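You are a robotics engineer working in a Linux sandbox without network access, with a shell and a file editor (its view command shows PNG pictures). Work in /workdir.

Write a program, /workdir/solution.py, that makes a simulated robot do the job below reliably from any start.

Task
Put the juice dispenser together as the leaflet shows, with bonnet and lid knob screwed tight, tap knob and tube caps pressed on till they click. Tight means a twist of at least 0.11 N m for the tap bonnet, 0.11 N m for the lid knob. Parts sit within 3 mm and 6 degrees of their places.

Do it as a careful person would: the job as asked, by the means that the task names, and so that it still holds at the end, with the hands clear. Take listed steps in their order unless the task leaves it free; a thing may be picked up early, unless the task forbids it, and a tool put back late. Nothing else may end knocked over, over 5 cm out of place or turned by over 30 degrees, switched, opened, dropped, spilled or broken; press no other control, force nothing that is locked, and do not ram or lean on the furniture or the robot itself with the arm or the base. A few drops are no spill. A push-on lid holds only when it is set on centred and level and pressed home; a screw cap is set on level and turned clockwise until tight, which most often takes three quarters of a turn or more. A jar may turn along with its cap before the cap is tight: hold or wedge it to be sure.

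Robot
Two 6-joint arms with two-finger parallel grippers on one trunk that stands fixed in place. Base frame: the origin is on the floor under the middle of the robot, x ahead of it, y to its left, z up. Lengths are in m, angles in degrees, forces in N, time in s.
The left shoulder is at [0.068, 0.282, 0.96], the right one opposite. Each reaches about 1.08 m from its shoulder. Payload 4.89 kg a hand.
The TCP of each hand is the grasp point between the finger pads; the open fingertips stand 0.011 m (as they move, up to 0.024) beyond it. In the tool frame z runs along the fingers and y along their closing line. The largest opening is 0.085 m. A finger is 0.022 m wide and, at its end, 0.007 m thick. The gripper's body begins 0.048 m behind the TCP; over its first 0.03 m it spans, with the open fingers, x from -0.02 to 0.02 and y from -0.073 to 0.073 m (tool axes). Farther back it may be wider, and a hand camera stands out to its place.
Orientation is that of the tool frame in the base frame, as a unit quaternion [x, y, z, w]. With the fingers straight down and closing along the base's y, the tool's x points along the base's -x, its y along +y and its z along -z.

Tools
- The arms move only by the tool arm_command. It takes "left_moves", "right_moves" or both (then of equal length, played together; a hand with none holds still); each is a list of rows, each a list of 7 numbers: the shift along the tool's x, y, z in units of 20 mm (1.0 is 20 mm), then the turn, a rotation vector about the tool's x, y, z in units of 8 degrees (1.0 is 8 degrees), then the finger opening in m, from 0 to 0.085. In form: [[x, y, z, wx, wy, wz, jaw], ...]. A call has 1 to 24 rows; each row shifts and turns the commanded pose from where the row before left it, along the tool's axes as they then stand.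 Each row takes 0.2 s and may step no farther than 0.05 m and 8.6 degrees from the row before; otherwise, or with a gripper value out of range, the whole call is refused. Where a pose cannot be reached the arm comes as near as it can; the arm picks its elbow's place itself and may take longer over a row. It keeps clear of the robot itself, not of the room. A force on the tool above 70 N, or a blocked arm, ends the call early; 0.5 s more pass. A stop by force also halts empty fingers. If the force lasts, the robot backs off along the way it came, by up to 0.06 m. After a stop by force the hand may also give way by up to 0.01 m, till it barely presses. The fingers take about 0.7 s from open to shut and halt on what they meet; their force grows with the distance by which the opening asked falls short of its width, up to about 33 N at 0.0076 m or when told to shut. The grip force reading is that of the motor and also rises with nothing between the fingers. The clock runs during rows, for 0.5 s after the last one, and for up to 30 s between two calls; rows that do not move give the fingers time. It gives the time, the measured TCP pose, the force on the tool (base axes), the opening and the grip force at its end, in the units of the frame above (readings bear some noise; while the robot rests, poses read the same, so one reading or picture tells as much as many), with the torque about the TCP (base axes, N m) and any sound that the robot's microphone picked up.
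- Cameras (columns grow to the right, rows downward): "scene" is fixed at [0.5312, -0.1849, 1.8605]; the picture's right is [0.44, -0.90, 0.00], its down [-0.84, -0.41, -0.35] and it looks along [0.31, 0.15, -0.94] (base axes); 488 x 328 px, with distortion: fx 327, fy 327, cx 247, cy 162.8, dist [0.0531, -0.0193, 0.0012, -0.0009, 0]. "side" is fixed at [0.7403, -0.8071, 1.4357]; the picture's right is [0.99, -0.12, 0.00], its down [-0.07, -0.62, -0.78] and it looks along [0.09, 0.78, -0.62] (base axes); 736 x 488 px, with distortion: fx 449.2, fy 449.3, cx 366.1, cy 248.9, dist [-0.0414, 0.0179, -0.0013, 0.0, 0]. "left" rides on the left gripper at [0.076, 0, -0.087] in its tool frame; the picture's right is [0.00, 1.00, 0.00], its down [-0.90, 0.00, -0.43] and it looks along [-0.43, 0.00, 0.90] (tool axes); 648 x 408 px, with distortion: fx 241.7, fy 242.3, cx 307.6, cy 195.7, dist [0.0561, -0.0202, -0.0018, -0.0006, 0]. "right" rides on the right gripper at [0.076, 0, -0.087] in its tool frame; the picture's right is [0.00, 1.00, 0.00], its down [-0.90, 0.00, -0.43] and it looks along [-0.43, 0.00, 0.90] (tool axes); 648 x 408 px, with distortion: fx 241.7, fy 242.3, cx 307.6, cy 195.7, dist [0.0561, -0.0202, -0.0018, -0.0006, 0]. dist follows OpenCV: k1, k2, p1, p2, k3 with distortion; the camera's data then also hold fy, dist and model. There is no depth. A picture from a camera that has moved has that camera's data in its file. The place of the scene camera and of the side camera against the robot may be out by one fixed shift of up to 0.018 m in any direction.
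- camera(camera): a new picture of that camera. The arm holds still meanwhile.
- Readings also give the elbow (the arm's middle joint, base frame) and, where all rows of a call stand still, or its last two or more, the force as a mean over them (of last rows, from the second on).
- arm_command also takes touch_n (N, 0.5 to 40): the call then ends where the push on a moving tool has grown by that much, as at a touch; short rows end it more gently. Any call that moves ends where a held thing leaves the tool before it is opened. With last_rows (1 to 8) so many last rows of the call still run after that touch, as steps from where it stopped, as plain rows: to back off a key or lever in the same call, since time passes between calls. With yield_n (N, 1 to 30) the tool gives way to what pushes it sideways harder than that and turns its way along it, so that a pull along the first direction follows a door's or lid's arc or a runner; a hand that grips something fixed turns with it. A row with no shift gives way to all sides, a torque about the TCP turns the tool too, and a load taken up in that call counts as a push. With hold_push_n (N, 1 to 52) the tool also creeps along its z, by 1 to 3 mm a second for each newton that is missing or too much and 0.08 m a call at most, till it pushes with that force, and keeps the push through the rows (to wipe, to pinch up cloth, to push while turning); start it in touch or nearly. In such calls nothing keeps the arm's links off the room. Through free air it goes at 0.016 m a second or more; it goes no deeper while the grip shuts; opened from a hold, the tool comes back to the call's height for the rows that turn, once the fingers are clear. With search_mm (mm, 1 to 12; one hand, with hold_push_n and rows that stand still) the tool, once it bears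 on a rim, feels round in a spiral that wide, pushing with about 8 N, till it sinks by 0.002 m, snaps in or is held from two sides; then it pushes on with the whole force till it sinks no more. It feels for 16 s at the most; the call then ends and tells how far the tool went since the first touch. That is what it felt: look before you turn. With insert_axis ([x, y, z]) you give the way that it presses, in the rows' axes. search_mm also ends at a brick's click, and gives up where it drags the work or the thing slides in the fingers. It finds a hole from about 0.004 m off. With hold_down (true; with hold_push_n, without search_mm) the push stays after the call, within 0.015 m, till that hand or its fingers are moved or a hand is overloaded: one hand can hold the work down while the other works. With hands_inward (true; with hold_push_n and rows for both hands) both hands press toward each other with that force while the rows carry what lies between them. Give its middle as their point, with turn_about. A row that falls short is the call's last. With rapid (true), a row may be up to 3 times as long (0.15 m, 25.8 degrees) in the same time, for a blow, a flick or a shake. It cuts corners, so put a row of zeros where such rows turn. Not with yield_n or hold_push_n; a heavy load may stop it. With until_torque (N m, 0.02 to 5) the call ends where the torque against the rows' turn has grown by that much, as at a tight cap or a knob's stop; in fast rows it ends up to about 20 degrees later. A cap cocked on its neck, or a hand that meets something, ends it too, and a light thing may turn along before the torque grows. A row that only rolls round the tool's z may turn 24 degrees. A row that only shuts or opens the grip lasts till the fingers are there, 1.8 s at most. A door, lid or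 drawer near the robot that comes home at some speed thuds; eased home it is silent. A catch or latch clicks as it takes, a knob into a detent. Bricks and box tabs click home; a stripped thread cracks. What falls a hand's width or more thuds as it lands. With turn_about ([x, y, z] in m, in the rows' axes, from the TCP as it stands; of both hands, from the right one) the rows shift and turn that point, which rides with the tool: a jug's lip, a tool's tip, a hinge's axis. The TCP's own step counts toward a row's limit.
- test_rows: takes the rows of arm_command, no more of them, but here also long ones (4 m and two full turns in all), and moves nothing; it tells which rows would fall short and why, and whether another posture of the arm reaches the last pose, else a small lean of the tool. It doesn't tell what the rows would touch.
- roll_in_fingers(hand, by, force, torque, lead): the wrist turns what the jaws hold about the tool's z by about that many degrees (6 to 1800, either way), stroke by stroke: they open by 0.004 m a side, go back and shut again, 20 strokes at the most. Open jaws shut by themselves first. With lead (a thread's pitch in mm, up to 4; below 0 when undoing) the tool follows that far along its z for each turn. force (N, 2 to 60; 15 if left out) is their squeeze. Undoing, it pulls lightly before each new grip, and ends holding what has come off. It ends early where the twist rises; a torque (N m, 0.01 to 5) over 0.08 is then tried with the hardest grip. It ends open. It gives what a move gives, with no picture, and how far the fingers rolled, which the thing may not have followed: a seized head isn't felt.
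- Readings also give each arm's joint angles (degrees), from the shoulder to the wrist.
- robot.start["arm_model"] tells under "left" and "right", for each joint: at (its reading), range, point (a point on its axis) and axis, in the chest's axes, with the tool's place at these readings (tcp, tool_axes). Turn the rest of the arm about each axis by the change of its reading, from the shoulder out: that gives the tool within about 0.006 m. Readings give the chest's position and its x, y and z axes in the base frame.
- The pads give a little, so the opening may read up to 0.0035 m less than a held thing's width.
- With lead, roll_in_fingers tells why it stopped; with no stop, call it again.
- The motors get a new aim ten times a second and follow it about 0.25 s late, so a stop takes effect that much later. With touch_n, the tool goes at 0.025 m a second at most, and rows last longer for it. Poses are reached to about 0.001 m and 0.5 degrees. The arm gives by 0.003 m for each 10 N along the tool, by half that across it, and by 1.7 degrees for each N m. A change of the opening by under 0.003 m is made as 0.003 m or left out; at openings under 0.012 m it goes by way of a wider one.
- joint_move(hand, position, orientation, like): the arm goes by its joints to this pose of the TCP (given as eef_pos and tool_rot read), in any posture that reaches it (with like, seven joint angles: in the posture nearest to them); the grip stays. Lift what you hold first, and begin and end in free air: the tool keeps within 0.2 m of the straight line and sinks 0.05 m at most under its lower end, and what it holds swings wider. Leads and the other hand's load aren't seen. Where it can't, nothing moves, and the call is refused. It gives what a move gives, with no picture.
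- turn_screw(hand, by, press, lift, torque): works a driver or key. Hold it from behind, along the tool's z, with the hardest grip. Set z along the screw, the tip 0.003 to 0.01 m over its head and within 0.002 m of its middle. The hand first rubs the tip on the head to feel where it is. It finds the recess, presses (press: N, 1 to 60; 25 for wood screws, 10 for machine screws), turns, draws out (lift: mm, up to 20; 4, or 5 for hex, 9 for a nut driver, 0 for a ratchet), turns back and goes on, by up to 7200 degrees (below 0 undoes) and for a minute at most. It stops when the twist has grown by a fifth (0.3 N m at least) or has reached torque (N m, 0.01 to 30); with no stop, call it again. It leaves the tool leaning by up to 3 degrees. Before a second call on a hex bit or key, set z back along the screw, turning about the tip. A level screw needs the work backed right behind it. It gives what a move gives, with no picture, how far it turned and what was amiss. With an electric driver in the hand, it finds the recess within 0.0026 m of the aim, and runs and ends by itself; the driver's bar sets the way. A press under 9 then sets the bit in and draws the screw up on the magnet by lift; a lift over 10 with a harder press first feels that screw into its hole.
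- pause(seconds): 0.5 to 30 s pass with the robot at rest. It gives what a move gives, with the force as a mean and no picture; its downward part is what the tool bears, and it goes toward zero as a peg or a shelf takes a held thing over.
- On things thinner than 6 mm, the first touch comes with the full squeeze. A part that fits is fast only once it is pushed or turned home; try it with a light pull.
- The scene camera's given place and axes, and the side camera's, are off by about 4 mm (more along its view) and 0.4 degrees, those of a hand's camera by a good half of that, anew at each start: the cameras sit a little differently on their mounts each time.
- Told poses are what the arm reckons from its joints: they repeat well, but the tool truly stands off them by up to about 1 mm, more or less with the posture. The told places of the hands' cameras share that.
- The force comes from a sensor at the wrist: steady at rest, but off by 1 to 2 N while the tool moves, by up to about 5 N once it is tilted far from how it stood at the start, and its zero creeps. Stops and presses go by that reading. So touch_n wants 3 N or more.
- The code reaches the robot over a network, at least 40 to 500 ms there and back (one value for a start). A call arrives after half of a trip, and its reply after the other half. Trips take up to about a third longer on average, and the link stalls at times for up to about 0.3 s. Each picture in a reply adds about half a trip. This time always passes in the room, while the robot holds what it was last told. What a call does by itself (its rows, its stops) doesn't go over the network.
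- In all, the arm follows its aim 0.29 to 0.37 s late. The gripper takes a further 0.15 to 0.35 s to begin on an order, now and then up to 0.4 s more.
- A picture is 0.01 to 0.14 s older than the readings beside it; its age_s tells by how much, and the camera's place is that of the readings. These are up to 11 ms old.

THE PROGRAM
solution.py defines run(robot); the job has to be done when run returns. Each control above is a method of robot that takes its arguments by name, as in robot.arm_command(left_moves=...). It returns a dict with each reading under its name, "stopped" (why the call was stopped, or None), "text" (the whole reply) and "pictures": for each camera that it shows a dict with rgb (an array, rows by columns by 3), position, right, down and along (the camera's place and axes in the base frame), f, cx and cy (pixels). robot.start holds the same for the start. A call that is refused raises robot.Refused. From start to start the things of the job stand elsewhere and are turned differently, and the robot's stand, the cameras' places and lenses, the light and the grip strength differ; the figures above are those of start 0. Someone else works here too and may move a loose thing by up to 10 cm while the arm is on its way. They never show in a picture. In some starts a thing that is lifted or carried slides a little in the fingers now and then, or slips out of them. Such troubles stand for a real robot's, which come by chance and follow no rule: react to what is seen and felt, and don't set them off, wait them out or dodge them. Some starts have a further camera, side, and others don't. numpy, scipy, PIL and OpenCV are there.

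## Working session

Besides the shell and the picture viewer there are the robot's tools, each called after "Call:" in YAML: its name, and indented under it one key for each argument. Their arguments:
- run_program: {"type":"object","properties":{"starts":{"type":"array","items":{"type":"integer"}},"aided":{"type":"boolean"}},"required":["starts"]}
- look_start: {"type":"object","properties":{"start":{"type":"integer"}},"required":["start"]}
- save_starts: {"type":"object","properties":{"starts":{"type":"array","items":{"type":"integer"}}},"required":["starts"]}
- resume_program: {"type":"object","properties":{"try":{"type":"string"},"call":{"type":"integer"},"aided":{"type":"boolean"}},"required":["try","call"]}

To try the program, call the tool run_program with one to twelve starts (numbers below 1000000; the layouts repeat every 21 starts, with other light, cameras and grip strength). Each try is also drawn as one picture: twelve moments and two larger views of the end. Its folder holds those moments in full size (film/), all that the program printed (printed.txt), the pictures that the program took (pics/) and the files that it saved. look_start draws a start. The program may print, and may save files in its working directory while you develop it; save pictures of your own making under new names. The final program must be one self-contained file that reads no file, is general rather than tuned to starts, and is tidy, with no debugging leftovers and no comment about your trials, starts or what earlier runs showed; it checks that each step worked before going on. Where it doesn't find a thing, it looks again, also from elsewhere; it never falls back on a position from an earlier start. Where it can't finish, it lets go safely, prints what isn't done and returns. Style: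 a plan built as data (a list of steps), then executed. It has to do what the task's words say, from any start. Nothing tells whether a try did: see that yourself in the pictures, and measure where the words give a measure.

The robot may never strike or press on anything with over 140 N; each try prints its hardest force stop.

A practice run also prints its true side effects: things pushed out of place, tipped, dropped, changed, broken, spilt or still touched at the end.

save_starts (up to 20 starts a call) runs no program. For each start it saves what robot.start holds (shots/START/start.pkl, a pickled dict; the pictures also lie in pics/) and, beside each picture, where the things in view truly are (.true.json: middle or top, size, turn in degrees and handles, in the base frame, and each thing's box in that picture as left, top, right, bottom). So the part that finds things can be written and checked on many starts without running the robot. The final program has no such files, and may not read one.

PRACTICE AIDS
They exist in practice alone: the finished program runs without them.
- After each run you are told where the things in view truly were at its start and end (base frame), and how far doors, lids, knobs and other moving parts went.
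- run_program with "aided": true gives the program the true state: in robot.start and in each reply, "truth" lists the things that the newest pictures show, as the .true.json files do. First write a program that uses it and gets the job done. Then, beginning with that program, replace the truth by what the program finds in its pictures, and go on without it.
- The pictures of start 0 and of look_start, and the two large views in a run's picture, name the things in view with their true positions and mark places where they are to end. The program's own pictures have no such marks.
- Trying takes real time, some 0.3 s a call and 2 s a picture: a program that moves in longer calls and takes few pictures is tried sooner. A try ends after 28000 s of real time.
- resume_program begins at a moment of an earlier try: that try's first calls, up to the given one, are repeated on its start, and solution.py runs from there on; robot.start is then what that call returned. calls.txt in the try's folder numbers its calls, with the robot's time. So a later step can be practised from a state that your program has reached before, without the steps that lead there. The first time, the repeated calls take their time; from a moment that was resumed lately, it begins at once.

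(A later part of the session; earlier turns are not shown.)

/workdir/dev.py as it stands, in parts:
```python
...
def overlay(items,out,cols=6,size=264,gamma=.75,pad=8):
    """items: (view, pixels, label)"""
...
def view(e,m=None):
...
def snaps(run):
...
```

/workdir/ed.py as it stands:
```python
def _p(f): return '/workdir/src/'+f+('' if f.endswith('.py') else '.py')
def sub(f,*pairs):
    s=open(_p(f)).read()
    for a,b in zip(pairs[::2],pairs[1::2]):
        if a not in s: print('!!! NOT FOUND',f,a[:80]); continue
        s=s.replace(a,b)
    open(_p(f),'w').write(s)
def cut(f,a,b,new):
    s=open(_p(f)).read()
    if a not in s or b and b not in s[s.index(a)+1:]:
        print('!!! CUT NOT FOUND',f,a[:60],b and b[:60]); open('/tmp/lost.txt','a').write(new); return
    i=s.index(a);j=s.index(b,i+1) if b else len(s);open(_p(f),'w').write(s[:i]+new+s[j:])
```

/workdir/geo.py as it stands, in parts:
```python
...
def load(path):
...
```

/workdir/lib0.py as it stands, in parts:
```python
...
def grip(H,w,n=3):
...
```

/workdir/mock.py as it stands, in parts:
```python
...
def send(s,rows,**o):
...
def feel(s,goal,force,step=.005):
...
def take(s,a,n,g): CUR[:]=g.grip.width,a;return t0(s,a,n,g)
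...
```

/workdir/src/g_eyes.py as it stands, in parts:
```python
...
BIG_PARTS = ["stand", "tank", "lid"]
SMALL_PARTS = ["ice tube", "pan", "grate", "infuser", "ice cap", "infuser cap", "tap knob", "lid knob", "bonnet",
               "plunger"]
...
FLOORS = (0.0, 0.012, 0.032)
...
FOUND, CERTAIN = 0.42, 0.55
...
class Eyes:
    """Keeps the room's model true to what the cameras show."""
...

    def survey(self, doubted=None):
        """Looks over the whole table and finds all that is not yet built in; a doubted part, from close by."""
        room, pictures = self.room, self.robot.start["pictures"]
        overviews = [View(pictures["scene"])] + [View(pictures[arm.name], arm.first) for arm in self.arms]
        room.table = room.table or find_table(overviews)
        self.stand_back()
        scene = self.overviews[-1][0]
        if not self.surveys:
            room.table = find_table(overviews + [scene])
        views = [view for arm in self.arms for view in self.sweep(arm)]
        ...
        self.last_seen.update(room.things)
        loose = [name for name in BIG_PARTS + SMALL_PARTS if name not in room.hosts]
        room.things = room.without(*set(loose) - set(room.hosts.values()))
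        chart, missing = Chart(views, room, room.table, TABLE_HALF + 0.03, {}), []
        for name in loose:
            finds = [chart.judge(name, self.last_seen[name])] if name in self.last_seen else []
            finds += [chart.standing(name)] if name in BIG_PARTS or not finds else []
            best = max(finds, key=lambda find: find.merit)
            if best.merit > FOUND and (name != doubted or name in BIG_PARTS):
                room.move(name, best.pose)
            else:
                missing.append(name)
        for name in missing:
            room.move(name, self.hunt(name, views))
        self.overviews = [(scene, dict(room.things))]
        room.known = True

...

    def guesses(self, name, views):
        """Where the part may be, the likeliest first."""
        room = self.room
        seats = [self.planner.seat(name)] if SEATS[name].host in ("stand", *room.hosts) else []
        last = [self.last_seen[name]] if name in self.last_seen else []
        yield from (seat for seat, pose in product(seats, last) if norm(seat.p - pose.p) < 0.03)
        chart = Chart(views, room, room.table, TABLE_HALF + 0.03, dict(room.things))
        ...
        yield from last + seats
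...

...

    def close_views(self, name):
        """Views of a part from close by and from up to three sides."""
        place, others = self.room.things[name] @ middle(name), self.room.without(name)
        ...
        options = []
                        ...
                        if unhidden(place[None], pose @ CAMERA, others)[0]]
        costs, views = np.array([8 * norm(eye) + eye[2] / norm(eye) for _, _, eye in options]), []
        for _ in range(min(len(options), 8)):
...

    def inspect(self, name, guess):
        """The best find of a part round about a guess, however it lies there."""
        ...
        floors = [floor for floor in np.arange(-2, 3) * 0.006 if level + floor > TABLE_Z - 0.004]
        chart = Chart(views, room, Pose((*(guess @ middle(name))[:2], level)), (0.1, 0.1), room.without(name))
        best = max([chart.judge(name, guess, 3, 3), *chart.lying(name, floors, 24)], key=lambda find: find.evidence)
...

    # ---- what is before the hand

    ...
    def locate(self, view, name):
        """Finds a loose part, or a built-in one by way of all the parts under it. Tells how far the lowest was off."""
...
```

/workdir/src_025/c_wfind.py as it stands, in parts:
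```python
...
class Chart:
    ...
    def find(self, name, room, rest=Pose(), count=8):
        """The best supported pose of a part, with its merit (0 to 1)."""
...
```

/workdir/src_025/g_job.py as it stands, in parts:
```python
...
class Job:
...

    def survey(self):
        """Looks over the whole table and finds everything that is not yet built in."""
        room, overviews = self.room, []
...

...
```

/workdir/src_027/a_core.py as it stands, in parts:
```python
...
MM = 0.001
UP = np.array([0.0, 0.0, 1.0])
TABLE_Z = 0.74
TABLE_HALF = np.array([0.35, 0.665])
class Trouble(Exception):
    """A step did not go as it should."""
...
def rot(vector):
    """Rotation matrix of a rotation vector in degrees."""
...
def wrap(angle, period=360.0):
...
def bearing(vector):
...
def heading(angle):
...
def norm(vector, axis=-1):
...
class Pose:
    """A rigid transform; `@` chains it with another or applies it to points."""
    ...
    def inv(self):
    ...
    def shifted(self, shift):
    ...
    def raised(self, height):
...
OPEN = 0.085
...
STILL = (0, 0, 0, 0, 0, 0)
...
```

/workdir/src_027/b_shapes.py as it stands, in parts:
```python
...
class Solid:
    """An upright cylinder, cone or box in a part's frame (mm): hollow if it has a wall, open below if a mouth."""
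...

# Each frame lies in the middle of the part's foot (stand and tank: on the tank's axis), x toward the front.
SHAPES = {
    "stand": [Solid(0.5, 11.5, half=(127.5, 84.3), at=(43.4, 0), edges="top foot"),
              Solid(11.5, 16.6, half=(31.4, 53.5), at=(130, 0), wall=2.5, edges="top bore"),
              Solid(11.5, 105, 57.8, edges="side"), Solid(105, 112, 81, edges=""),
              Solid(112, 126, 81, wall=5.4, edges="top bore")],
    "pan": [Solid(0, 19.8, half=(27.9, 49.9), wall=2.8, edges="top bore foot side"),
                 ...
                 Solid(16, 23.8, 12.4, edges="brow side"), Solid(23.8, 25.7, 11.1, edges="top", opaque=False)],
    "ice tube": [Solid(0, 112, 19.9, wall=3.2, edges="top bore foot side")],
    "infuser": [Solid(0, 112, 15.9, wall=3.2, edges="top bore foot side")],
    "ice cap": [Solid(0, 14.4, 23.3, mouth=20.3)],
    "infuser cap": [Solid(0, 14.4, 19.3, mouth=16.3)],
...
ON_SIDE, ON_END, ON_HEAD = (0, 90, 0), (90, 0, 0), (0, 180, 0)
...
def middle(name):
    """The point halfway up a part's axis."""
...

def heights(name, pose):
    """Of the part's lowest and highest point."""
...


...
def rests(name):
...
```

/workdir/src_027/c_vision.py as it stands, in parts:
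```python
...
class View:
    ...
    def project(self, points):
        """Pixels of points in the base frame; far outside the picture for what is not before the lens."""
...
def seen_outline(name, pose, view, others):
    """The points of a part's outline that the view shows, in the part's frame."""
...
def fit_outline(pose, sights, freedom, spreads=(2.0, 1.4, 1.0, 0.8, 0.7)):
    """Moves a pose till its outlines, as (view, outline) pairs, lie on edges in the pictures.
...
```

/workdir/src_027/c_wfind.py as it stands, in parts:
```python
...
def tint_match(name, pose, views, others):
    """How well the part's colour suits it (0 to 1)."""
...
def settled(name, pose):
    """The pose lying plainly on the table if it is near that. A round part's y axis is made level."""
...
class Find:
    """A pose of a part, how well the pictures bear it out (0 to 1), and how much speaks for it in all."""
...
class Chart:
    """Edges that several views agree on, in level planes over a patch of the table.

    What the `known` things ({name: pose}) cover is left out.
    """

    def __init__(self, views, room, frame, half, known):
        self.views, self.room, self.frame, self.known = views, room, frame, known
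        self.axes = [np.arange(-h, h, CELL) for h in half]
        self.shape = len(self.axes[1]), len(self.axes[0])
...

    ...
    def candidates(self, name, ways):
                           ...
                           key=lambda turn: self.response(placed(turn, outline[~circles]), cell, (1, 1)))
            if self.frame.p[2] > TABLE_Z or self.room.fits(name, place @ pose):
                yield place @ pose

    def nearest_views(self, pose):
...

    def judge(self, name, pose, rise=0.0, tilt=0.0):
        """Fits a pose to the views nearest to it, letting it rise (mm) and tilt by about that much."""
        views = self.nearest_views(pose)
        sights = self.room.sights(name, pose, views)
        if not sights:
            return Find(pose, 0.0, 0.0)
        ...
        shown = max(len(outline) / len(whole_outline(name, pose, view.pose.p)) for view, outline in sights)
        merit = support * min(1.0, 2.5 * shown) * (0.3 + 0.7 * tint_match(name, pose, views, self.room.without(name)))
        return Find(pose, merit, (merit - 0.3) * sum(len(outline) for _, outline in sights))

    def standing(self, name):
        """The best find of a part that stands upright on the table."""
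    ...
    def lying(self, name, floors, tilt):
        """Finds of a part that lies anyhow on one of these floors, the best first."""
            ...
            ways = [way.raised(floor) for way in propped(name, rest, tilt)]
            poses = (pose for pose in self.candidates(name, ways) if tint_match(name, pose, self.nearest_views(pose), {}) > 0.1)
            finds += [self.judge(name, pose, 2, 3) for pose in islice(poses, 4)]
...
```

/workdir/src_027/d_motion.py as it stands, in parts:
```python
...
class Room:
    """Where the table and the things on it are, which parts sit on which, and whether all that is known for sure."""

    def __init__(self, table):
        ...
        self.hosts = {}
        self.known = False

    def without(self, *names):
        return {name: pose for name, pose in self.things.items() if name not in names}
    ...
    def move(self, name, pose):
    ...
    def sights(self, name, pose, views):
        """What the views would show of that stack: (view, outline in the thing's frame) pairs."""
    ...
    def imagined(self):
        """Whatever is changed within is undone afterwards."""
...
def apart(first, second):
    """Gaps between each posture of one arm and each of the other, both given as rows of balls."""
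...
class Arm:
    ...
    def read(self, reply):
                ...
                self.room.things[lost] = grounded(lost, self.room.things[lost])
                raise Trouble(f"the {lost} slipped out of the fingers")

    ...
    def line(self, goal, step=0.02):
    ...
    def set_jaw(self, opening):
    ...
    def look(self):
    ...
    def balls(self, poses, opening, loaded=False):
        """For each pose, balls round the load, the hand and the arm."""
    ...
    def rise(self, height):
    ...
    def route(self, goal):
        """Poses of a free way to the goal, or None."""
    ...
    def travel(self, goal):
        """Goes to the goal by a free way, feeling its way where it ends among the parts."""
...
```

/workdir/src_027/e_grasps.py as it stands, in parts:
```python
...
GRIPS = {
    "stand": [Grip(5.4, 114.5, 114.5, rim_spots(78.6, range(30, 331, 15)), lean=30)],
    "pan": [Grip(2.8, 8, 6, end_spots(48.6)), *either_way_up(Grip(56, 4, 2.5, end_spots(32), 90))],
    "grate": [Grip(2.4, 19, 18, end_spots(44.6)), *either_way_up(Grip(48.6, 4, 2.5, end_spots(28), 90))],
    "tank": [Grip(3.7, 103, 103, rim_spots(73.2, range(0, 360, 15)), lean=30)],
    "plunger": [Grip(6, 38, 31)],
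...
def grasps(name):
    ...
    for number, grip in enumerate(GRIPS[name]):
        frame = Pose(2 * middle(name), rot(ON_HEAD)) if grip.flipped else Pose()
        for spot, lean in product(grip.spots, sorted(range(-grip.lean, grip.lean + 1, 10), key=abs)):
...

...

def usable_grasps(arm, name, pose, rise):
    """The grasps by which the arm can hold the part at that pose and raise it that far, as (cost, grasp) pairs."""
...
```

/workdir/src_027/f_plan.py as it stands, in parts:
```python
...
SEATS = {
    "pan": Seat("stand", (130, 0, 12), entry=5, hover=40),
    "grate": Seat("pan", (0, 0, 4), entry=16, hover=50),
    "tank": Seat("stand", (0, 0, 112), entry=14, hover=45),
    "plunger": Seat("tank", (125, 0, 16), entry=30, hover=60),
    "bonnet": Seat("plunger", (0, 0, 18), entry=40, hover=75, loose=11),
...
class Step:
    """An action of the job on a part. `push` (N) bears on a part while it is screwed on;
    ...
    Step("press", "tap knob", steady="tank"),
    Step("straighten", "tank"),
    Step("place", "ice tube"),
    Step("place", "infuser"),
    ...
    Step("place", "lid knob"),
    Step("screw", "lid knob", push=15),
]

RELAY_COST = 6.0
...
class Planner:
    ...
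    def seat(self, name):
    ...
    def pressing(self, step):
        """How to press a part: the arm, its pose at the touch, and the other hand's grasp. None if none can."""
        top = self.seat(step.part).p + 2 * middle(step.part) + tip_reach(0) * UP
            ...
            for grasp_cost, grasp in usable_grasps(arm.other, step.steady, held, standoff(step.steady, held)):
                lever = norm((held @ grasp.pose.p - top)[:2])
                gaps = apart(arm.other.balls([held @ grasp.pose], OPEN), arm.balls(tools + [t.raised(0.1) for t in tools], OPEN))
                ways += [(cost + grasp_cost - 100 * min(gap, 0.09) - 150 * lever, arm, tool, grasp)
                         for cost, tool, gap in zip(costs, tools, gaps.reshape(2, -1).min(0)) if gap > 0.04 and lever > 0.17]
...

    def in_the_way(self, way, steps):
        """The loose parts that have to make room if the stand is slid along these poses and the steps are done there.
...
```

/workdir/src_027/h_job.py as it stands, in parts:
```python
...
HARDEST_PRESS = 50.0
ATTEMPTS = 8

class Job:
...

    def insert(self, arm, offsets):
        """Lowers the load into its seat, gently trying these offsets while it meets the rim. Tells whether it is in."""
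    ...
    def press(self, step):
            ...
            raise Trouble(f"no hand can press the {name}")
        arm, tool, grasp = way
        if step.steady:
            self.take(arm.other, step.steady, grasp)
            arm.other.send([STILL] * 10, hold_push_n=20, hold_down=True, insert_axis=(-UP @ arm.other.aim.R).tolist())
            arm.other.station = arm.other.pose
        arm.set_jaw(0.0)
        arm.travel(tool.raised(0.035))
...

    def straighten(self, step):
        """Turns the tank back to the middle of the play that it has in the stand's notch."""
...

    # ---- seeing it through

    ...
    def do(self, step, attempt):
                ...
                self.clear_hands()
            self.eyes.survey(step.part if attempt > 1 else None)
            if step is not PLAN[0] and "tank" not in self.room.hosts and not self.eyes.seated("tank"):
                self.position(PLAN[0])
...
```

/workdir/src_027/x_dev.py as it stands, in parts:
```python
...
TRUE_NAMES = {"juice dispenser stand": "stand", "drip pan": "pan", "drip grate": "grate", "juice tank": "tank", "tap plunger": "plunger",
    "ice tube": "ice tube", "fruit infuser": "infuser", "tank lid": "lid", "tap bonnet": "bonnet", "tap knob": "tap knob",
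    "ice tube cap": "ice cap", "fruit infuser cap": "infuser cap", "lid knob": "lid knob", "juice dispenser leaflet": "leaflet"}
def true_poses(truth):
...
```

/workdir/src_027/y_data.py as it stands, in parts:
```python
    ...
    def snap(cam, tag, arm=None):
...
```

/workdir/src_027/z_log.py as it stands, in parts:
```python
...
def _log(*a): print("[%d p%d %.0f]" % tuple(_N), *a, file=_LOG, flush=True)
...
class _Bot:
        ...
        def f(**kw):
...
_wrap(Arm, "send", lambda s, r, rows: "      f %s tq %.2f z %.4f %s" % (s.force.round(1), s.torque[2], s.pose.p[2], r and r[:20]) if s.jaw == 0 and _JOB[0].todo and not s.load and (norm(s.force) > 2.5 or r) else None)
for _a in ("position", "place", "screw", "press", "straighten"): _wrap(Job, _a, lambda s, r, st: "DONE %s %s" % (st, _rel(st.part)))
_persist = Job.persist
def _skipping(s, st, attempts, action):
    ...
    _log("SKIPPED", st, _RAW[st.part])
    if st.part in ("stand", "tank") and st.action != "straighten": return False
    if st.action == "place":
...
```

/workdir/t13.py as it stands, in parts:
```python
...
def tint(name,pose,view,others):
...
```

```bash
cd /workdir && export OMP_NUM_THREADS=1 && cat > t14.py <<'E'
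from dev import *
L=snaps('027_start106');n='ice tube'
cases=[((71,72,73),L[74]['things'][n]),((102,103,104),L[105]['things'][n]),((108,109,110),L[111]['things'][n]),((115,116,117),L[115]['things'][n])]
cases[0]=((71,72,73),L[71]['things'][n])
flip=Pose(2*middle(n),rot(ON_HEAD))
for ch,tp in [(0,0),(1,1),(1.5,1.5),(2,2),(1.5,1),(2,1.5),(2.5,2)]:
  for ed in ("top bore foot side","top bore side"):
    SHAPES[n]=[Solid(ch,112,19.9,wall=3.2,edges=ed),Solid(0,max(ch,1),19.9,taper=tp,edges="foot" if ch else ""),Solid(1,4,18,edges="")]
    o=[]
    for ks,P in cases:
        V=[view(L[k],L[k]['m']) for k in ks];room=Room(None);room.things={n:P}
        r=[]
        for Q in (P,P@flip):
            S=room.sights(n,Q,V);Q,s=fit_outline(Q,S,(4,4,3,3,3,4));S=room.sights(n,Q,V);Q,s=fit_outline(Q,S,(4,4,3,3,3,4));r.append('%.2f/%.0f'%(s,(s-.3)*sum(len(x[1]) for x in S)))
        o.append(' '.join(r))
    print(ch,tp,ed[9:13],' | '.join(o))
E
python3 t14.py; python3 - <<'E'
from dev import *
it=[]
for s in (84,85,86,87,89,90,92,94):
    L=snaps('026_start%d'%s)
    for k,e in enumerate(L):
        if e and e['tag']=='close the infuser':
            v=view(e,e['m']);t=[t for t in e['truth'] if TRUE_NAMES.get(t['name'])=='infuser'][0]
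            it.append((v,v.project(np.array(t['centre'])+.07*np.array([v.pose.R[:,0],-v.pose.R[:,0],v.pose.R[:,1],-v.pose.R[:,1]])),'%d %d'%(s,k)))
overlay(it[:4],'v/a.png',cols=4,size=380,pad=2)
E
```

```text
0 0 foot 0.14/-38 0.13/-36 | 0.57/55 0.68/77 | 0.65/66 0.60/81 | 0.45/31 0.50/41
0 0 side 0.15/-28 0.14/-23 | 0.51/31 0.79/72 | 0.49/20 0.56/59 | 0.48/26 0.55/37
1 1 foot 0.15/-41 0.14/-43 | 0.56/62 0.72/108 | 0.68/90 0.59/86 | 0.54/59 0.57/68
1 1 side 0.15/-34 0.15/-32 | 0.56/50 0.76/91 | 0.67/69 0.57/69 | 0.58/54 0.52/42
1.5 1.5 foot 0.14/-41 0.14/-42 | 0.54/55 0.76/116 | 0.74/105 0.57/81 | 0.63/79 0.57/65
1.5 1.5 side 0.14/-34 0.14/-33 | 0.56/49 0.78/94 | 0.75/85 0.56/64 | 0.66/67 0.53/44
2 2 foot 0.15/-39 0.13/-44 | 0.51/50 0.73/106 | 0.72/99 0.55/74 | 0.61/74 0.54/57
2 2 side 0.15/-33 0.14/-33 | 0.56/49 0.75/87 | 0.74/84 0.54/61 | 0.64/64 0.55/46
1.5 1 foot 0.15/-41 0.15/-41 | 0.53/54 0.74/111 | 0.72/99 0.58/85 | 0.61/76 0.53/56
1.5 1 side 0.15/-34 0.15/-31 | 0.56/50 0.76/92 | 0.67/70 0.56/68 | 0.59/56 0.52/42
2 1.5 foot 0.15/-39 0.14/-41 | 0.52/51 0.76/112 | 0.73/101 0.56/78 | 0.66/85 0.52/53
2 1.5 side 0.15/-33 0.14/-33 | 0.55/49 0.78/95 | 0.75/85 0.55/64 | 0.67/71 0.52/43
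2.5 2 foot 0.16/-38 0.14/-42 | 0.51/50 0.70/99 | 0.65/83 0.55/74 | 0.62/76 0.50/47
2.5 2 side 0.15/-33 0.14/-33 | 0.55/48 0.74/87 | 0.74/84 0.54/61 | 0.68/72 0.54/46
```

View /workdir/v/a.png

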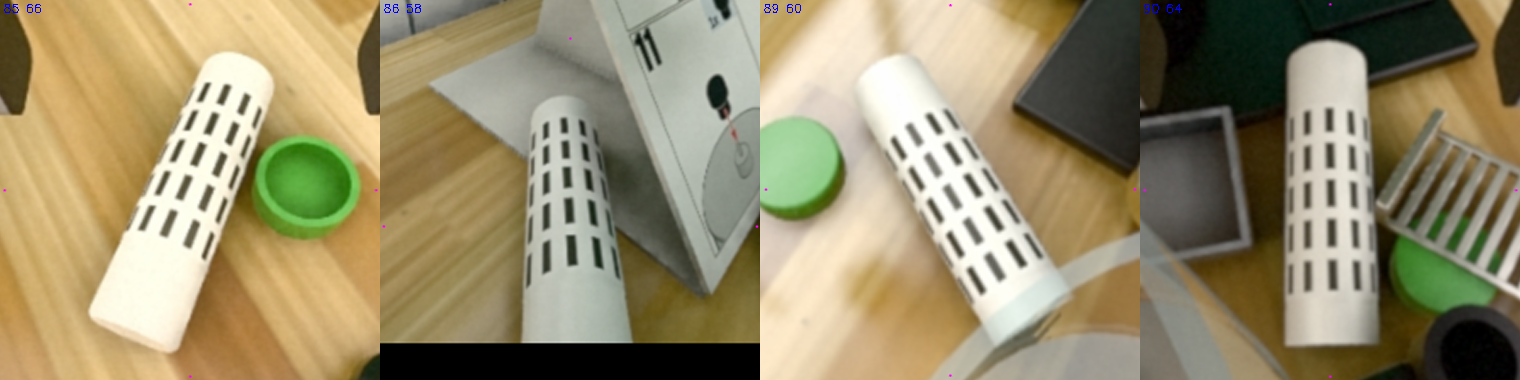

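```bash
cd /workdir && export OMP_NUM_THREADS=1 && cat > t15.py <<'E'
from dev import *
import collections
D=collections.defaultdict(list)
for s in range(95,107):
    L=snaps('027_start%d'%s)
    for k,e in enumerate(L):
        if e and e['load'] in ('ice tube','infuser') and e['cam']!='scene' and 'pick' not in e['by']:
            n=e['load'];v=view(e,e['m']);r={'ice tube':19.9,'infuser':15.9}[n]
            for ch in (0,1,1.5,2,3):
                SHAPES[n]=[Solid(ch,112,r,wall=3.2,edges="top bore foot side"),Solid(1,4,r-2,edges="")]
                P=e['things'][n];o=seen_outline(n,P,v,{});Q,sp=fit_outline(P,[(v,o)],(2,2,1,1,1,0))
                t=true_poses(e['truth'])[n];T=Pose(*e['tool'])
                D[n,ch].append((sp,*((Q@middle(n)-t@middle(n))@T.R/MM),*(Q.R[:,2]@T.R-UP@T.R)[:2]*57.3))
for k,v in D.items(): print(k,len(v),np.mean(v,0).round(2),np.std(v,0).round(2))
E
python3 t15.py
```

```text
('ice tube', 0) 11 [ 0.9  -0.66 -0.06 -0.42  0.42 -0.33] [0.03 0.63 0.48 0.69 0.35 0.34]
('ice tube', 1) 11 [ 0.9  -0.47 -0.07 -0.52  0.3  -0.32] [0.03 0.63 0.48 0.67 0.36 0.34]
('ice tube', 1.5) 11 [ 0.9  -0.37 -0.08 -0.56  0.24 -0.32] [0.03 0.63 0.48 0.67 0.37 0.34]
('ice tube', 2) 11 [ 0.9  -0.27 -0.08 -0.62  0.19 -0.31] [0.03 0.63 0.48 0.65 0.37 0.34]
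('ice tube', 3) 11 [ 0.89 -0.07 -0.09 -0.73  0.08 -0.3 ] [0.03 0.63 0.48 0.63 0.39 0.34]
('infuser', 0) 14 [ 0.79 -0.35  0.02 -0.36  0.22 -0.14] [0.05 0.48 0.53 0.69 0.32 0.26]
('infuser', 1) 14 [ 0.79 -0.15  0.01 -0.46  0.1  -0.13] [0.05 0.48 0.54 0.68 0.32 0.26]
('infuser', 1.5) 14 [ 0.79 -0.04  0.01 -0.52  0.04 -0.13] [0.05 0.49 0.54 0.68 0.32 0.26]
('infuser', 2) 14 [ 0.8   0.06  0.01 -0.57 -0.02 -0.13] [0.05 0.48 0.54 0.68 0.32 0.25]
('infuser', 3) 14 [ 0.8   0.27  0.01 -0.67 -0.14 -0.12] [0.05 0.49 0.54 0.68 0.32 0.25]
```

```bash
cd /workdir && export OMP_NUM_THREADS=1 && python3 - <<'E'
from ed import *
sub('b_shapes','''    "ice tube": [Solid(0, 112, 19.9, wall=3.2, edges="top bore foot side")],
    "infuser": [Solid(0, 112, 15.9, wall=3.2, edges="top bore foot side")],
''','''    "ice tube": [Solid(2, 112, 19.9, wall=3.2, edges="top bore foot side"), Solid(0, 2, 19.9, taper=1.5, edges="foot")],
    "infuser": [Solid(2, 112, 15.9, wall=3.2, edges="top bore foot side"), Solid(0, 2, 15.9, taper=1.5, edges="foot")],
''')
sub('c_wfind','''    What the `known` things ({name: pose}) cover is left out.
    """

    def __init__(self, views, room, frame, half, known):
        self.views, self.room, self.frame, self.known = views, room, frame, known
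''','''    What the `known` things ({name: pose}) cover is left out. Colours count only in views from `overhead`.
    """

    def __init__(self, views, room, frame, half, known, overhead=True):
        self.views, self.room, self.frame, self.known, self.overhead = views, room, frame, known, overhead
''','''    def judge(self''','''    def tint(self, name, pose, others):
        return tint_match(name, pose, self.nearest_views(pose), others) if self.overhead else 1.0

    def judge(self''','''        views = self.nearest_views(pose)
        sights = self.room.sights(name, pose, views)
''','''        sights = self.room.sights(name, pose, self.nearest_views(pose))
''','tint_match(name, pose, views, self.room.without(name))','self.tint(name, pose, self.room.without(name))',
'tint_match(name, pose, self.nearest_views(pose), {}) > 0.1','self.tint(name, pose, {}) > 0.1')
sub('g_eyes','(0.1, 0.1), room.without(name))','(0.1, 0.1), room.without(name), False)')
E
cat > t16.py <<'E'
# replay of close inspections
from dev import *
import multiprocessing as mp
def one(a):
    run,ks=a;L=pickle.load(open(run+'/snap.pkl','rb'));L=[None]+L
    for k in ks: L[k]['pic']['rgb']=cv2.imdecode(L[k]['pic']['rgb'],1)
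    e=L[ks[0]];line=[l for l in open(run+'/log.txt') if ' p%d '%ks[-1] in l and 'INSPECT' in l]
    if not line: return ''
    n=re.search('INSPECT (.*) at',line[0])[1]
    room=Room(Pose(*e['table']));room.things={m:Pose(*p) for m,p in e['things'].items()};room.hosts=e['hosts']
    V=[view(L[k],Pose(*L[k]['mount'])) for k in ks];E=Eyes(None,room,None,None);E.close_views=lambda n:V
    F=[];ly=Chart.lying
    def ly2(*a): F.extend(ly(*a));return F
    Chart.lying=ly2;t0=time.time();f=E.inspect(n,room.things[n]);Chart.lying=ly
    t=[t for t in L[ks[-1]]['truth'] if TRUE_NAMES.get(t['name'])==n][0]
    d=lambda f:'m%.2f e%.0f d%.0f t%.0f'%(f.merit,f.evidence,norm(f.pose@middle(n)-t['centre'])/MM,f.pose.tilt)
    o=[g for g in F if g.pose.R[:,2]@f.pose.R[:,2]<.9 or norm(g.pose@middle(n)-f.pose@middle(n))>.01]
    return '%s %s %s true %d: %s | next %s | %.0fs'%(run[5:],ks[0],n,t['tilt'],d(f),o and d(o[0]),time.time()-t0)
if __name__=='__main__':
    J=[]
    for run in sorted(glob.glob('runs/'+sys.argv[1])):
        L=pickle.load(open(run+'/snap.pkl','rb'));g=[];ends=[int(x) for x in re.findall(r' p(\d+) \d+\] +INSPECT',open(run+'/log.txt').read())];c=0
        for k,e in enumerate(L,1):
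            g=g+[k] if 'close_views' in e['by'] else []
            if g and k in ends:
                c+=1
                if c<=int(os.environ.get('N',99)): J.append((run,g))
                g=[]
    cv2.setNumThreads(1)
    with mp.Pool(2) as p:
        for o in p.imap(one,J): print(o,flush=True)
E
N=14 timeout 570 python3 t16.py "027_*"
```

```text
027_start100 62 tap knob true 0: m0.76 e84 d1 t0 | next m0.31 e2 d3 t177 | 1s
027_start100 65 tap knob true 0: m0.59 e19 d327 t101 | next m0.55 e15 d333 t157 | 2s
027_start100 68 tap knob true 0: m0.33 e6 d210 t24 | next m0.31 e2 d69 t53 | 1s
027_start100 71 tap knob true 0: m0.40 e18 d222 t98 | next m0.32 e3 d220 t75 | 1s
027_start100 74 tap knob true 0: m0.35 e8 d321 t98 | next m0.32 e3 d320 t102 | 2s
027_start100 90 tap knob true 0: m0.73 e78 d0 t0 | next m0.30 e-1 d3 t179 | 1s
027_start100 93 tap knob true 0: m0.44 e24 d197 t104 | next m0.46 e19 d200 t155 | 2s
027_start100 96 tap knob true 0: m0.32 e5 d210 t25 | next m0.31 e1 d83 t55 | 1s
027_start100 99 tap knob true 0: m0.35 e8 d223 t98 | next m0.30 e-0 d208 t56 | 1s
027_start100 102 tap knob true 0: m0.34 e6 d325 t102 | next m0.33 e5 d340 t97 | 1s
027_start100 118 tap knob true 0: m0.73 e77 d0 t0 | next m0.30 e1 d3 t97 | 1s
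027_start100 121 tap knob true 0: m0.46 e21 d200 t103 | next m0.37 e10 d196 t1 | 2s
027_start100 124 tap knob true 0: m0.31 e3 d69 t53 | next m0.26 e-4 d237 t123 | 1s
027_start100 127 tap knob true 0: m0.32 e4 d222 t79 | next m0.30 e1 d208 t56 | 1s
027_start102 34 pan true 0: m0.73 e173 d0 t0 | next m0.66 e90 d0 t179 | 4s
027_start102 40 pan true 0: m0.72 e169 d0 t0 | next m0.68 e96 d1 t179 | 5s
027_start102 115 ice cap true 0: m0.88 e93 d0 t0 | next m0.58 e73 d0 t179 | 1s
027_start104 37 pan true 0: m0.73 e167 d1 t0 | next m0.60 e73 d2 t180 | 4s
027_start106 71 ice tube true 90: m0.39 e23 d2 t90 | next m0.24 e-6 d114 t155 | 1s
027_start106 74 ice tube true 90: m0.48 e46 d334 t82 | next m0.44 e38 d326 t82 | 3s
027_start106 77 ice tube true 90: m0.00 e0 d538 t180 | next m0.00 e0 d523 t156 | 2s
027_start106 80 ice tube true 90: m0.41 e26 d415 t74 | next m0.35 e11 d399 t82 | 2s
027_start106 83 ice tube true 90: m0.38 e24 d448 t66 | next m0.37 e14 d374 t66 | 3s
027_start106 86 ice tube true 90: m0.56 e43 d299 t76 | next m0.40 e20 d268 t155 | 2s
027_start106 102 ice tube true 90: m0.50 e47 d1 t90 | next m0.46 e39 d1 t90 | 1s
027_start106 108 ice tube true 180: m0.56 e79 d1 t0 | next m0.43 e31 d2 t179 | 1s
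027_start106 115 ice tube true 90: m0.43 e32 d1 t90 | next m0.00 e0 d52 t180 | 1s
027_start106 131 ice tube true 90: m0.00 e0 d77 t180 | next m0.00 e0 d91 t156 | 2s
027_start106 134 ice tube true 90: m0.46 e16 d394 t157 | next m0.40 e14 d398 t25 | 2s
027_start106 137 ice tube true 90: m0.46 e40 d1 t90 | next m0.00 e0 d52 t180 | 1s
027_start106 140 ice tube true 90: m0.40 e25 d339 t83 | next m0.37 e14 d376 t66 | 3s
027_start106 143 ice tube true 90: m0.52 e38 d369 t76 | next m0.46 e29 d390 t82 | 2s
027_start97 61 bonnet true 0: m0.89 e152 d1 t0 | next m0.33 e7 d93 t22 | 1s
027_start98 36 bonnet true 0: m0.86 e147 d0 t0 | next m0.47 e45 d1 t180 | 1s
027_start98 59 pan true 0: m0.68 e150 d1 t0 | next m0.73 e106 d1 t179 | 4s
027_start98 62 pan true 0: m0.45 e48 d323 t0 | next m0.46 e27 d324 t177 | 7s
027_start98 65 pan true 0: m0.37 e27 d383 t91 | next m0.37 e26 d384 t90 | 4s
027_start98 68 pan true 0: m0.36 e14 d355 t168 | next m0.34 e9 d295 t169 | 5s
027_start98 71 pan true 0: m0.28 e-3 d97 t169 | next m0.26 e-6 d134 t180 | 4s
027_start98 87 pan true 0: m0.76 e188 d1 t0 | next m0.65 e92 d1 t179 | 5s
027_start98 93 pan true 90: m0.65 e127 d1 t90 | next m0.30 e0 d62 t91 | 5s
027_start98 99 pan true 180: m0.79 e108 d0 t180 | next m0.55 e92 d1 t1 | 4s
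027_start98 118 lid knob true 0: m0.74 e85 d1 t0 | next m0.36 e15 d102 t155 | 1s
```

```bash
cd /workdir && export OMP_NUM_THREADS=1 && python3 - <<'E'
from ed import *
cut('b_shapes','    "ice tube": [Solid(2','    "ice cap"','''    "ice tube": tube(19.9),
    "infuser": tube(15.9),
''')
sub('b_shapes','''# Each frame lies in''','''def tube(radius):
    return [Solid(2, 112, radius, wall=3.2, edges="top bore foot side"), Solid(0, 2, radius, taper=1.5, edges="foot"),
            Solid(1, 108, radius - 2, edges="")]


# Each frame lies in''')
sub('c_wfind','if self.frame.p[2] > TABLE_Z or self.room.fits','if self.frame.p[2] > TABLE_Z + 0.1 or self.room.fits')
E
N=14 timeout 570 python3 t16.py "027_*106"
```

```text
027_start106 71 ice tube true 90: m0.40 e24 d2 t90 | next m0.23 e-5 d121 t156 | 2s
027_start106 74 ice tube true 90: m0.48 e47 d334 t82 | next m0.45 e36 d331 t74 | 4s
027_start106 77 ice tube true 90: m0.00 e0 d524 t156 | next m0.00 e0 d523 t156 | 2s
027_start106 80 ice tube true 90: m0.41 e26 d415 t74 | next m0.36 e10 d404 t98 | 2s
027_start106 83 ice tube true 90: m0.39 e24 d448 t66 | next m0.37 e14 d374 t66 | 3s
027_start106 86 ice tube true 90: m0.40 e18 d371 t106 | next m0.43 e18 d317 t155 | 2s
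027_start106 102 ice tube true 90: m0.76 e113 d1 t90 | next m0.28 e-5 d14 t91 | 2s
027_start106 108 ice tube true 180: m0.56 e79 d1 t0 | next m0.25 e-4 d98 t156 | 2s
027_start106 115 ice tube true 90: m0.43 e32 d1 t90 | next m0.00 e0 d50 t156 | 1s
027_start106 131 ice tube true 90: m0.00 e0 d91 t156 | next m0.00 e0 d73 t156 | 3s
027_start106 134 ice tube true 90: m0.31 e1 d401 t155 | next m0.00 e0 d528 t180 | 2s
027_start106 137 ice tube true 90: m0.47 e41 d1 t90 | next m0.00 e0 d50 t156 | 1s
027_start106 140 ice tube true 90: m0.37 e14 d376 t66 | next m0.34 e11 d387 t75 | 3s
027_start106 143 ice tube true 90: m0.45 e28 d415 t106 | next m0.41 e20 d357 t155 | 2s
```

```bash
cd /workdir && export OMP_NUM_THREADS=1 && python3 - <<'E'
from ed import *
sub('b_shapes','''def heights(name, pose):''','''def end_for_end(name):
    """The turn that puts a part on its head."""
    return Pose(2 * middle(name), rot(ON_HEAD))


def heights(name, pose):''')
sub('e_grasps','Pose(2 * middle(name), rot(ON_HEAD)) if grip.flipped','end_for_end(name) if grip.flipped')
cut('g_eyes','        costs, views = np.array([8','    # ---- what is before the hand','''        eyes = np.reshape([eye for _, _, eye in options], (-1, 3))
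        ways, costs, views = eyes / norm(eyes)[:, None], 8 * norm(eyes), []
        for flatness in (-4, 1, 1, 1):
            k = next((k for k in np.argsort(costs + flatness * ways[:, 2])[:6] if options[k][0].route(options[k][1])), None)
            if k is not None:
                arm, pose, _ = options[k]
                arm.travel(pose)
                arm.set_jaw(OPEN)
                views.append(arm.look())
                costs += 6 * np.maximum(ways @ ways[k] - 0.4, 0) ** 2
        return views

    def inspect(self, name, guess):
        """The best find of a part round about a guess, however it lies there."""
        room = self.room
        with room.imagined():
            room.things[name] = guess
            views = self.close_views(name)
        if not views:
            return Find(guess, 0.0, 0.0)
        level = heights(name, guess)[0]
        lowest = level - 0.012 if level > TABLE_Z + 0.1 else TABLE_Z
        chart = Chart(views, room, Pose((*(guess @ middle(name))[:2], lowest)), (0.1, 0.1), room.without(name), False)
        finds = [chart.judge(name, guess, 3, 3), *chart.lying(name, np.arange(0, level + 0.013 - lowest, 0.006), 24)[:3]]
        sides = [Pose(), end_for_end(name)][:len(rests(name))]
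        best = max((chart.judge(name, find.pose @ side, 3, 3) for find in finds for side in sides), key=lambda find: find.evidence)
        return replace(best, pose=settled(name, best.pose))

''')
sub('g_eyes','"""Views of a part from close by and from up to three sides."""','"""Views of a part from close by: one from above and three from the sides."""')
E
N=14 timeout 570 python3 t16.py "027_*106"
```

```text
027_start106 71 ice tube true 90: m0.42 e31 d2 t90 | next m0.00 e0 d151 t156 | 2s
027_start106 74 ice tube true 90: m0.48 e44 d325 t66 | next m0.45 e39 d329 t82 | 6s
027_start106 77 ice tube true 90: m0.00 e0 d544 t156 | next m0.00 e0 d533 t156 | 2s
027_start106 80 ice tube true 90: m0.41 e25 d412 t74 | next m0.36 e10 d403 t98 | 2s
027_start106 83 ice tube true 90: m0.44 e39 d446 t67 | next m0.37 e14 d374 t66 | 3s
027_start106 86 ice tube true 90: m0.42 e25 d371 t74 | next m0.40 e18 d371 t106 | 2s
027_start106 102 ice tube true 90: m0.76 e113 d1 t90 | next m0.27 e-8 d13 t91 | 2s
027_start106 108 ice tube true 180: m0.73 e101 d1 t180 | next m0.25 e-4 d98 t156 | 2s
027_start106 115 ice tube true 90: m0.67 e87 d1 t90 | next m0.00 e0 d50 t156 | 1s
027_start106 131 ice tube true 90: m0.51 e54 d3 t90 | next m0.31 e2 d95 t82 | 3s
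027_start106 134 ice tube true 90: m0.00 e0 d534 t156 | next m0.00 e0 d522 t156 | 2s
027_start106 137 ice tube true 90: m0.56 e61 d1 t90 | next m0.00 e0 d50 t156 | 1s
027_start106 140 ice tube true 90: m0.39 e24 d388 t75 | next m0.37 e14 d376 t66 | 3s
027_start106 143 ice tube true 90: m0.45 e32 d357 t25 | next m0.45 e28 d415 t106 | 2s
```

```bash
cd /workdir && export OMP_NUM_THREADS=1 && python3 - <<'E'
from ed import *
cut('g_eyes','    def guesses(self','    def close_views','''    def guesses(self, name, chart):
        """Where the part may be, the likeliest first."""
        room = self.room
        seats = [self.planner.seat(name)] if SEATS[name].host in ("stand", *room.hosts) else []
        last = [self.last_seen[name]] if name in self.last_seen else []
        yield from (seat for seat, pose in product(seats, last) if norm(seat.p - pose.p) < 0.03)
        yield from (find.pose for find in chart.lying(name, FLOORS, 14)[:6] if find.merit > FOUND)
        yield from last + seats
        yield from (Pose(room.things["stand"] @ (0.13 * heading(angle))) for angle in range(0, 360, 90))

    def hunt(self, name, chart):
        """The pose of a part that may lie anywhere and anyhow."""
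        finds, tried = [], []
        for guess in self.guesses(name, chart) if name in SEATS else ():
            if all(norm(guess @ middle(name) - other) > 0.06 for other in tried):
                tried.append(guess @ middle(name))
                finds.append(self.inspect(name, guess))
                if finds[-1].merit > CERTAIN and finds[-1].evidence > 50:
                    return finds[-1].pose
        finds = [find for find in finds if find.merit > FOUND]
        if not finds:
            raise Trouble(f"the {name} is not to be seen")
        return max(finds, key=lambda find: find.evidence + chart.judge(name, find.pose).evidence).pose

''')
sub('g_eyes','''            room.move(name, self.hunt(name, views))
''','''            chart = Chart(views, room, room.table, TABLE_HALF + 0.03, room.without(name))
            best = chart.standing(name)
            room.move(name, best.pose if best.merit > CERTAIN and name not in room.upset else self.hunt(name, chart))
        room.upset.clear()
''','''    def survey(self, doubted=None):
        """Looks over the whole table and finds all that is not yet built in; a doubted part, from close by."""''','''    def survey(self):
        """Looks over the whole table and finds all that is not yet built in; what may be upset, from close by."""''',
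'(name != doubted or name in BIG_PARTS)','(name in BIG_PARTS or name not in room.upset)')
sub('d_motion','''        self.known = False

''','''        self.upset = set()
        self.known = False

''','''    """Where the table and the things on it are, which parts sit on which, and whether all that is known for sure."""''',
'''    """Where the table and the things on it are, which parts sit on which and which may have tipped over,
    and whether all that is known for sure."""''','''                raise Trouble(f"the {lost} slipped''','''                self.room.upset.add(lost)
                raise Trouble(f"the {lost} slipped''')
sub('h_job','''            self.eyes.survey(step.part if attempt > 1 else None)
''','''            self.room.upset.update([step.part] if attempt > 1 else [])
            self.eyes.survey()
''','''            self.take(arm.other, step.steady, grasp)
            arm.other.send([STILL] * 10, hold_push_n=20, hold_down=True, insert_axis=(-UP @ arm.other.aim.R).tolist())
            arm.other.station = arm.other.pose
''','''            self.hold_down(arm.other, step.steady, touch)
''','arm, tool, grasp = way','arm, tool, touch = way','''    def insert(self''','''    def hold_down(self, arm, name, touch):
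        """Bears on a part with shut fingertips at `touch`, a pose in its frame, till the hand moves again."""
        arm.set_jaw(0.0)
        arm.travel((self.room.things[name] @ touch).raised(0.025))
        self.eyes.locate(arm.look(), name)
        tool = self.room.things[name] @ touch
        arm.line(tool.raised(0.01))
        if not arm.feel(tool.raised(-0.006), 4):
            raise Trouble(f"the fingertips did not meet the {name}")
        arm.station = arm.pose
        arm.send([STILL] * 10, hold_push_n=22, hold_down=True, insert_axis=(-UP @ arm.aim.R).tolist())

    def insert(self''','ATTEMPTS = 8','ATTEMPTS = 10')
cut('h_job','    def straighten','    # ---- seeing','''    def centre(self, step):
        """Takes out the play that the tank has in the stand's notch, by narrowing the fingers round the tap's top."""
        name, grip = step.part, GRIPS[step.part][0]
        for attempt in range(3):
            arm, grasp = self.planner.centring(name)
            arm.set_jaw(0.06)
            arm.travel((self.room.things["stand"] @ grasp).raised(0.05))
            self.eyes.locate(arm.look(), "tank")
            if abs(wrap(self.room.things["tank"].yaw - self.room.things["stand"].yaw)) < 0.6 + 0.4 * attempt:
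                return
            tool = self.room.things["stand"] @ grasp
            arm.line(tool.raised(0.03))
            if arm.feel(tool, 4):
                raise Trouble(f"the fingers met something at the {name}")
            for slack in (14, 7, 1):
                arm.set_jaw((grip.width + slack) * MM)
            arm.set_jaw(0.06)
            arm.rise(0.05)
        raise Trouble("the tap does not come to the middle of its notch")

''')
sub('f_plan','''    Step("straighten", "tank"),
''','','''    Step("screw", "lid knob", push=15),
''','''    Step("screw", "lid knob", push=15),
    Step("centre", "tap knob"),
''','''"""How to press a part: the arm, its pose at the touch, and the other hand's grasp. None if none can."""''',
'''"""How to press a part: the arm, its pose at the touch, and that of the other hand on what it steadies.
        None if none can."""''',
'''                lever = norm((held @ grasp.pose.p - top)[:2])
                gaps = apart(arm.other.balls([held @ grasp.pose], OPEN), arm.balls(tools + [t.raised(0.1) for t in tools], OPEN))
                ways += [(cost + grasp_cost - 100 * min(gap, 0.09) - 150 * lever, arm, tool, grasp)''',
'''                touch = grasp.pose.raised(2 * middle(step.steady)[2] - grasp.grip.floor * MM)
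                lever = norm((held @ touch.p - top)[:2])
                gaps = apart(arm.other.balls([held @ touch], OPEN), arm.balls(tools + [t.raised(0.1) for t in tools], OPEN))
                ways += [(cost + grasp_cost - 100 * min(gap, 0.09) - 150 * lever, arm, tool, touch)''',
'''    def in_the_way(''','''    def centring(self, name):
        """The arm that can best put its fingers left and right of a part on the tap, and that pose in the stand's frame."""
        stand = self.room.things["stand"]
        pose = Pose(self.seat("tank") @ self.room.things["tank"].inv() @ self.seat(name).p, stand.R)
        ways = [(cost + 30 * abs(grasp.pose.R[0, 1]), arm, stand.inv() @ pose @ grasp.pose) for arm in self.arms
                for cost, grasp in usable_grasps(arm, name, pose, 0.05) if abs(grasp.pose.R[1, 1]) > 0.8]
        if not ways:
            raise Trouble(f"no hand can get at the {name}")
        return min(ways, key=lambda way: way[0])[1:]

    def in_the_way(''')
sub('z_log','"press", "straighten"):','"press", "centre"):',' and st.action != "straighten"','')
E
cat mock.py; cat > src/y_ring.py <<'E'
_ins = Job.insert; _DONE = set()
def _ring(s, arm, offsets):
    n = arm.load; seat = SEATS[n]
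    if n not in _DONE and n not in ("pan", "grate", "tank", "lid"):
        _DONE.add(n); tool = s.planner.seat(n) @ arm.in_hand.inv()
        arm.line(tool.raised(arm.aim.p[2] - tool.p[2])); arm.feel(tool.raised((seat.entry + 4) * MM), 5)
        for a in range(0, 360, 60):
            aim = tool.shifted(2.2 * MM * heading(a)); arm.line(aim.raised((seat.entry + 2) * MM))
            arm.send([STILL] * 3); f0, t0 = arm.force, arm.torque
            hit = arm.feel(aim.raised((seat.entry - 2) * MM), 3.01, 0.001)
            f1 = arm.force - f0
            if hit:
                arm.send([(*(-0.05 * UP @ arm.aim.R), 0, 0, 0), STILL, STILL, STILL]); f, t = arm.force - f0, arm.torque - t0
                c = (arm.pose @ arm.in_hand).p - arm.pose.p; t = t - np.cross(c, f); r = np.array([-t[1], t[0]]) / f[2]
                _log("RING", n, a, "f1 %.1f" % f1[2], f.round(2), (arm.torque - t0).round(3), "r %.1f dir %.0f" % (norm(r) / MM, wrap(bearing(r) - a)))
            else: _log("RING", n, a, "in")
            arm.line(aim.raised((seat.entry + 2) * MM))
    return _ins(s, arm, offsets)
Job.insert = _ring
E
```

```text
from lay import *
import multiprocessing as mp, traceback
TB=pickle.load(open('v/tables.pkl','rb'))
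class Refused(Exception): pass
class Bot:
    Refused=Refused
    def __init__(s,k): s.start=pickle.load(open(f'shots/{k}/start.pkl','rb'))
def send(s,rows,**o):
    for r in rows:
        assert norm(np.array(r[:3]))*.02<=.05 and norm(np.array(r[3:]))*8<=8.6,r
        s.aim=s.aim@Pose(0.02*np.array(r[:3]),rot(8*np.array(r[3:])))
        if posture(s.side,[s.aim])[0][0]<-0.001: OUT.append('SHORT')
        TIME[0]+=max(.2,norm(np.array(r[:3]))*.8*('touch_n' in o))
    assert len(rows)<=24;TIME[0]+=.8
    s.pose=s.aim;s.stopped='t' if 'until_torque' in o else None;s.torque=np.array([0,0,1.0*('hold_push_n' in o)])
    if rows[0]==(0,0,0.1,0,0,0): s.clicked=True
    if s.load: s.room.things[s.load]=s.pose@s.in_hand
    s.width=s.jaw or (CUR[0]*MM if s is CUR[1] else 0)
    return s.stopped
def feel(s,goal,force,step=.005):
    s.follow(between(s.aim,goal.raised(.006) if step==.0015 else goal,step,8),touch_n=1);return force==4 and not s.load
Arm.send=send;Arm.feel=feel;Arm.look=Arm.picture=lambda s:None
Eyes.spot=Eyes.locate=Eyes.watch=lambda *a:0
Eyes.spot_load=lambda *a:(0,0)
def check_seat(s,a,n,screwed=False): s.room.things[n]=s.planner.seat(n);s.seated(n);return s.room.things[n].p
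Eyes.check_seat=check_seat
def inspect(s,n,g): OUT.append('v%d'%len(s.close_views(n)));return Find(g,1,1)
Eyes.inspect=inspect
CUR=[0,None];OUT=[];TIME=[0]
t0=Job.take;s0=Job.screw;p0=Job.pick;si=Planner.site;pr=Planner.pressing
def take(s,a,n,g): CUR[:]=g.grip.width,a;return t0(s,a,n,g)
def screw(s,st): k=s.planner.stroke(st.part);CUR[:]=GRIPS[st.part][0].width,k[0];OUT.append('scr%d'%k[2]);return s0(s,st)
def pick(s,n,c): OUT.append('%s%s:%s%.0f/%d%s'%('' if c.goal.p[2]>.745 and c.goal.tilt<1 else '*',n[:1]+n[-3:],c.arm.name[0].upper(),c.cost,c.put.lean,'[%.0f>%.0f]'%(s.room.things[n].tilt,c.goal.tilt) if s.room.things[n].tilt>1 else ''));return p0(s,n,c)
def site(s,st): w,m=si(s,st);OUT.append('site%s%s'%((w[-1].p-w[0].p)[:2].round(2),m)) if len(w)>1 or m else 0;return w,m
Job.take=take;Job.screw=screw;Job.pick=pick;Planner.site=site
if os.environ.get('WHY'):
    for nm in('holds','stroke','pressing'):
        def w(s,*a,f=getattr(Planner,nm),nm=nm):
            r=f(s,*a)
            if not r: OUT.append('no-%s(%s@%s)'%(nm,a[0],s.room.things['stand'].p[:2].round(2)))
            return r
        setattr(Planner,nm,w)
def setup(k):
    job=Job(Bot(k%21));T=layout(k%21);tb=Pose(*TB[k%21])
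    T.setdefault('leaflet',Pose(*pickle.load(open('v/leaflets.pkl','rb'))[k%21]))
    job.room.table=tb;job.room.things=T;job.room.known=True
    rng=np.random.default_rng(k)
    if k>=21:
        G=upright(*tb.p)@upright(*rng.uniform(-.03,.03,2),0,rng.uniform(-5,5))@upright(*tb.p).inv();job.room.table=G@tb
        for n in T: T[n]=G@T[n]
    for n in BIG_PARTS+SMALL_PARTS:
        if n not in T: T[n]=T['stand'];T[n]=next(chain.from_iterable(job.planner.free_places(n,[Pose()])))
        for _ in range(20*(k>=21)):
            P=T[n].shifted((*rng.uniform(-.06,.06,2),0)).turned(rng.uniform(-1,1)*(25 if n=='stand' else 180));b=balls_round(n,P)
            if job.room.clearance(b,('table',n)).min()>.025 and job.room.holds(b[:,:3],.02): T[n]=P;break
    return job,rng
def tumble(job,n,rng):
    R=job.room
    for _ in range(50*(len(rests(n))>1)):
        at=R.things[n].p+rng.uniform(0,1)*(R.things['stand'].p-R.things[n].p)+(*rng.normal(0,.04,2),0)
        P=upright(*at,rng.uniform(0,360))@rests(n)[rng.integers(1,len(rests(n)))];b=balls_round(n,P)
        if R.clearance(b,('table',n)).min()>.0 and R.holds(b[:,:3],.01): R.things[n]=P;break
def one(k):
    del OUT[:];TIME[0]=0;t=time.time();job,rng=setup(k)
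    try:
        while job.todo:
            st=job.todo[0]
            if st.action=='place' and rng.random()<float(os.environ.get('TUMBLE',0)): tumble(job,st.part,rng)
            try: job.do(st,0)
            except Trouble as e:
                P=job.room.things[st.part]
                OUT.append('\n   FAIL %s: %s (reach %s tilt %.0f gap %.0f)'%(st,e,[round(norm((P.p-arm_base(s))[:2]),2).item() for s in (1,-1)],P.tilt,job.room.clearance(balls_round(st.part,P),('table',st.part)).min()/MM))
                if st.action!='place': break
                for a in job.arms: a.load=None;a.aim=a.pose=a.home
                check_seat(job.eyes,0,st.part)
            job.todo.pop(0)
        job.clear_hands()
    except Exception: OUT.append(traceback.format_exc())
    return '%d %.0fs/%.0f '%(k,time.time()-t,TIME[0])+' '.join(o for o in OUT if not os.environ.get('BRIEF') or o[0] in '\nTS*v' or o[:4]=='site')
if __name__=='__main__':
  cv2.setNumThreads(1)
  with mp.Pool(2) as p:
    for o in p.imap(one,eval(sys.argv[1])): print(o,flush=True)
```

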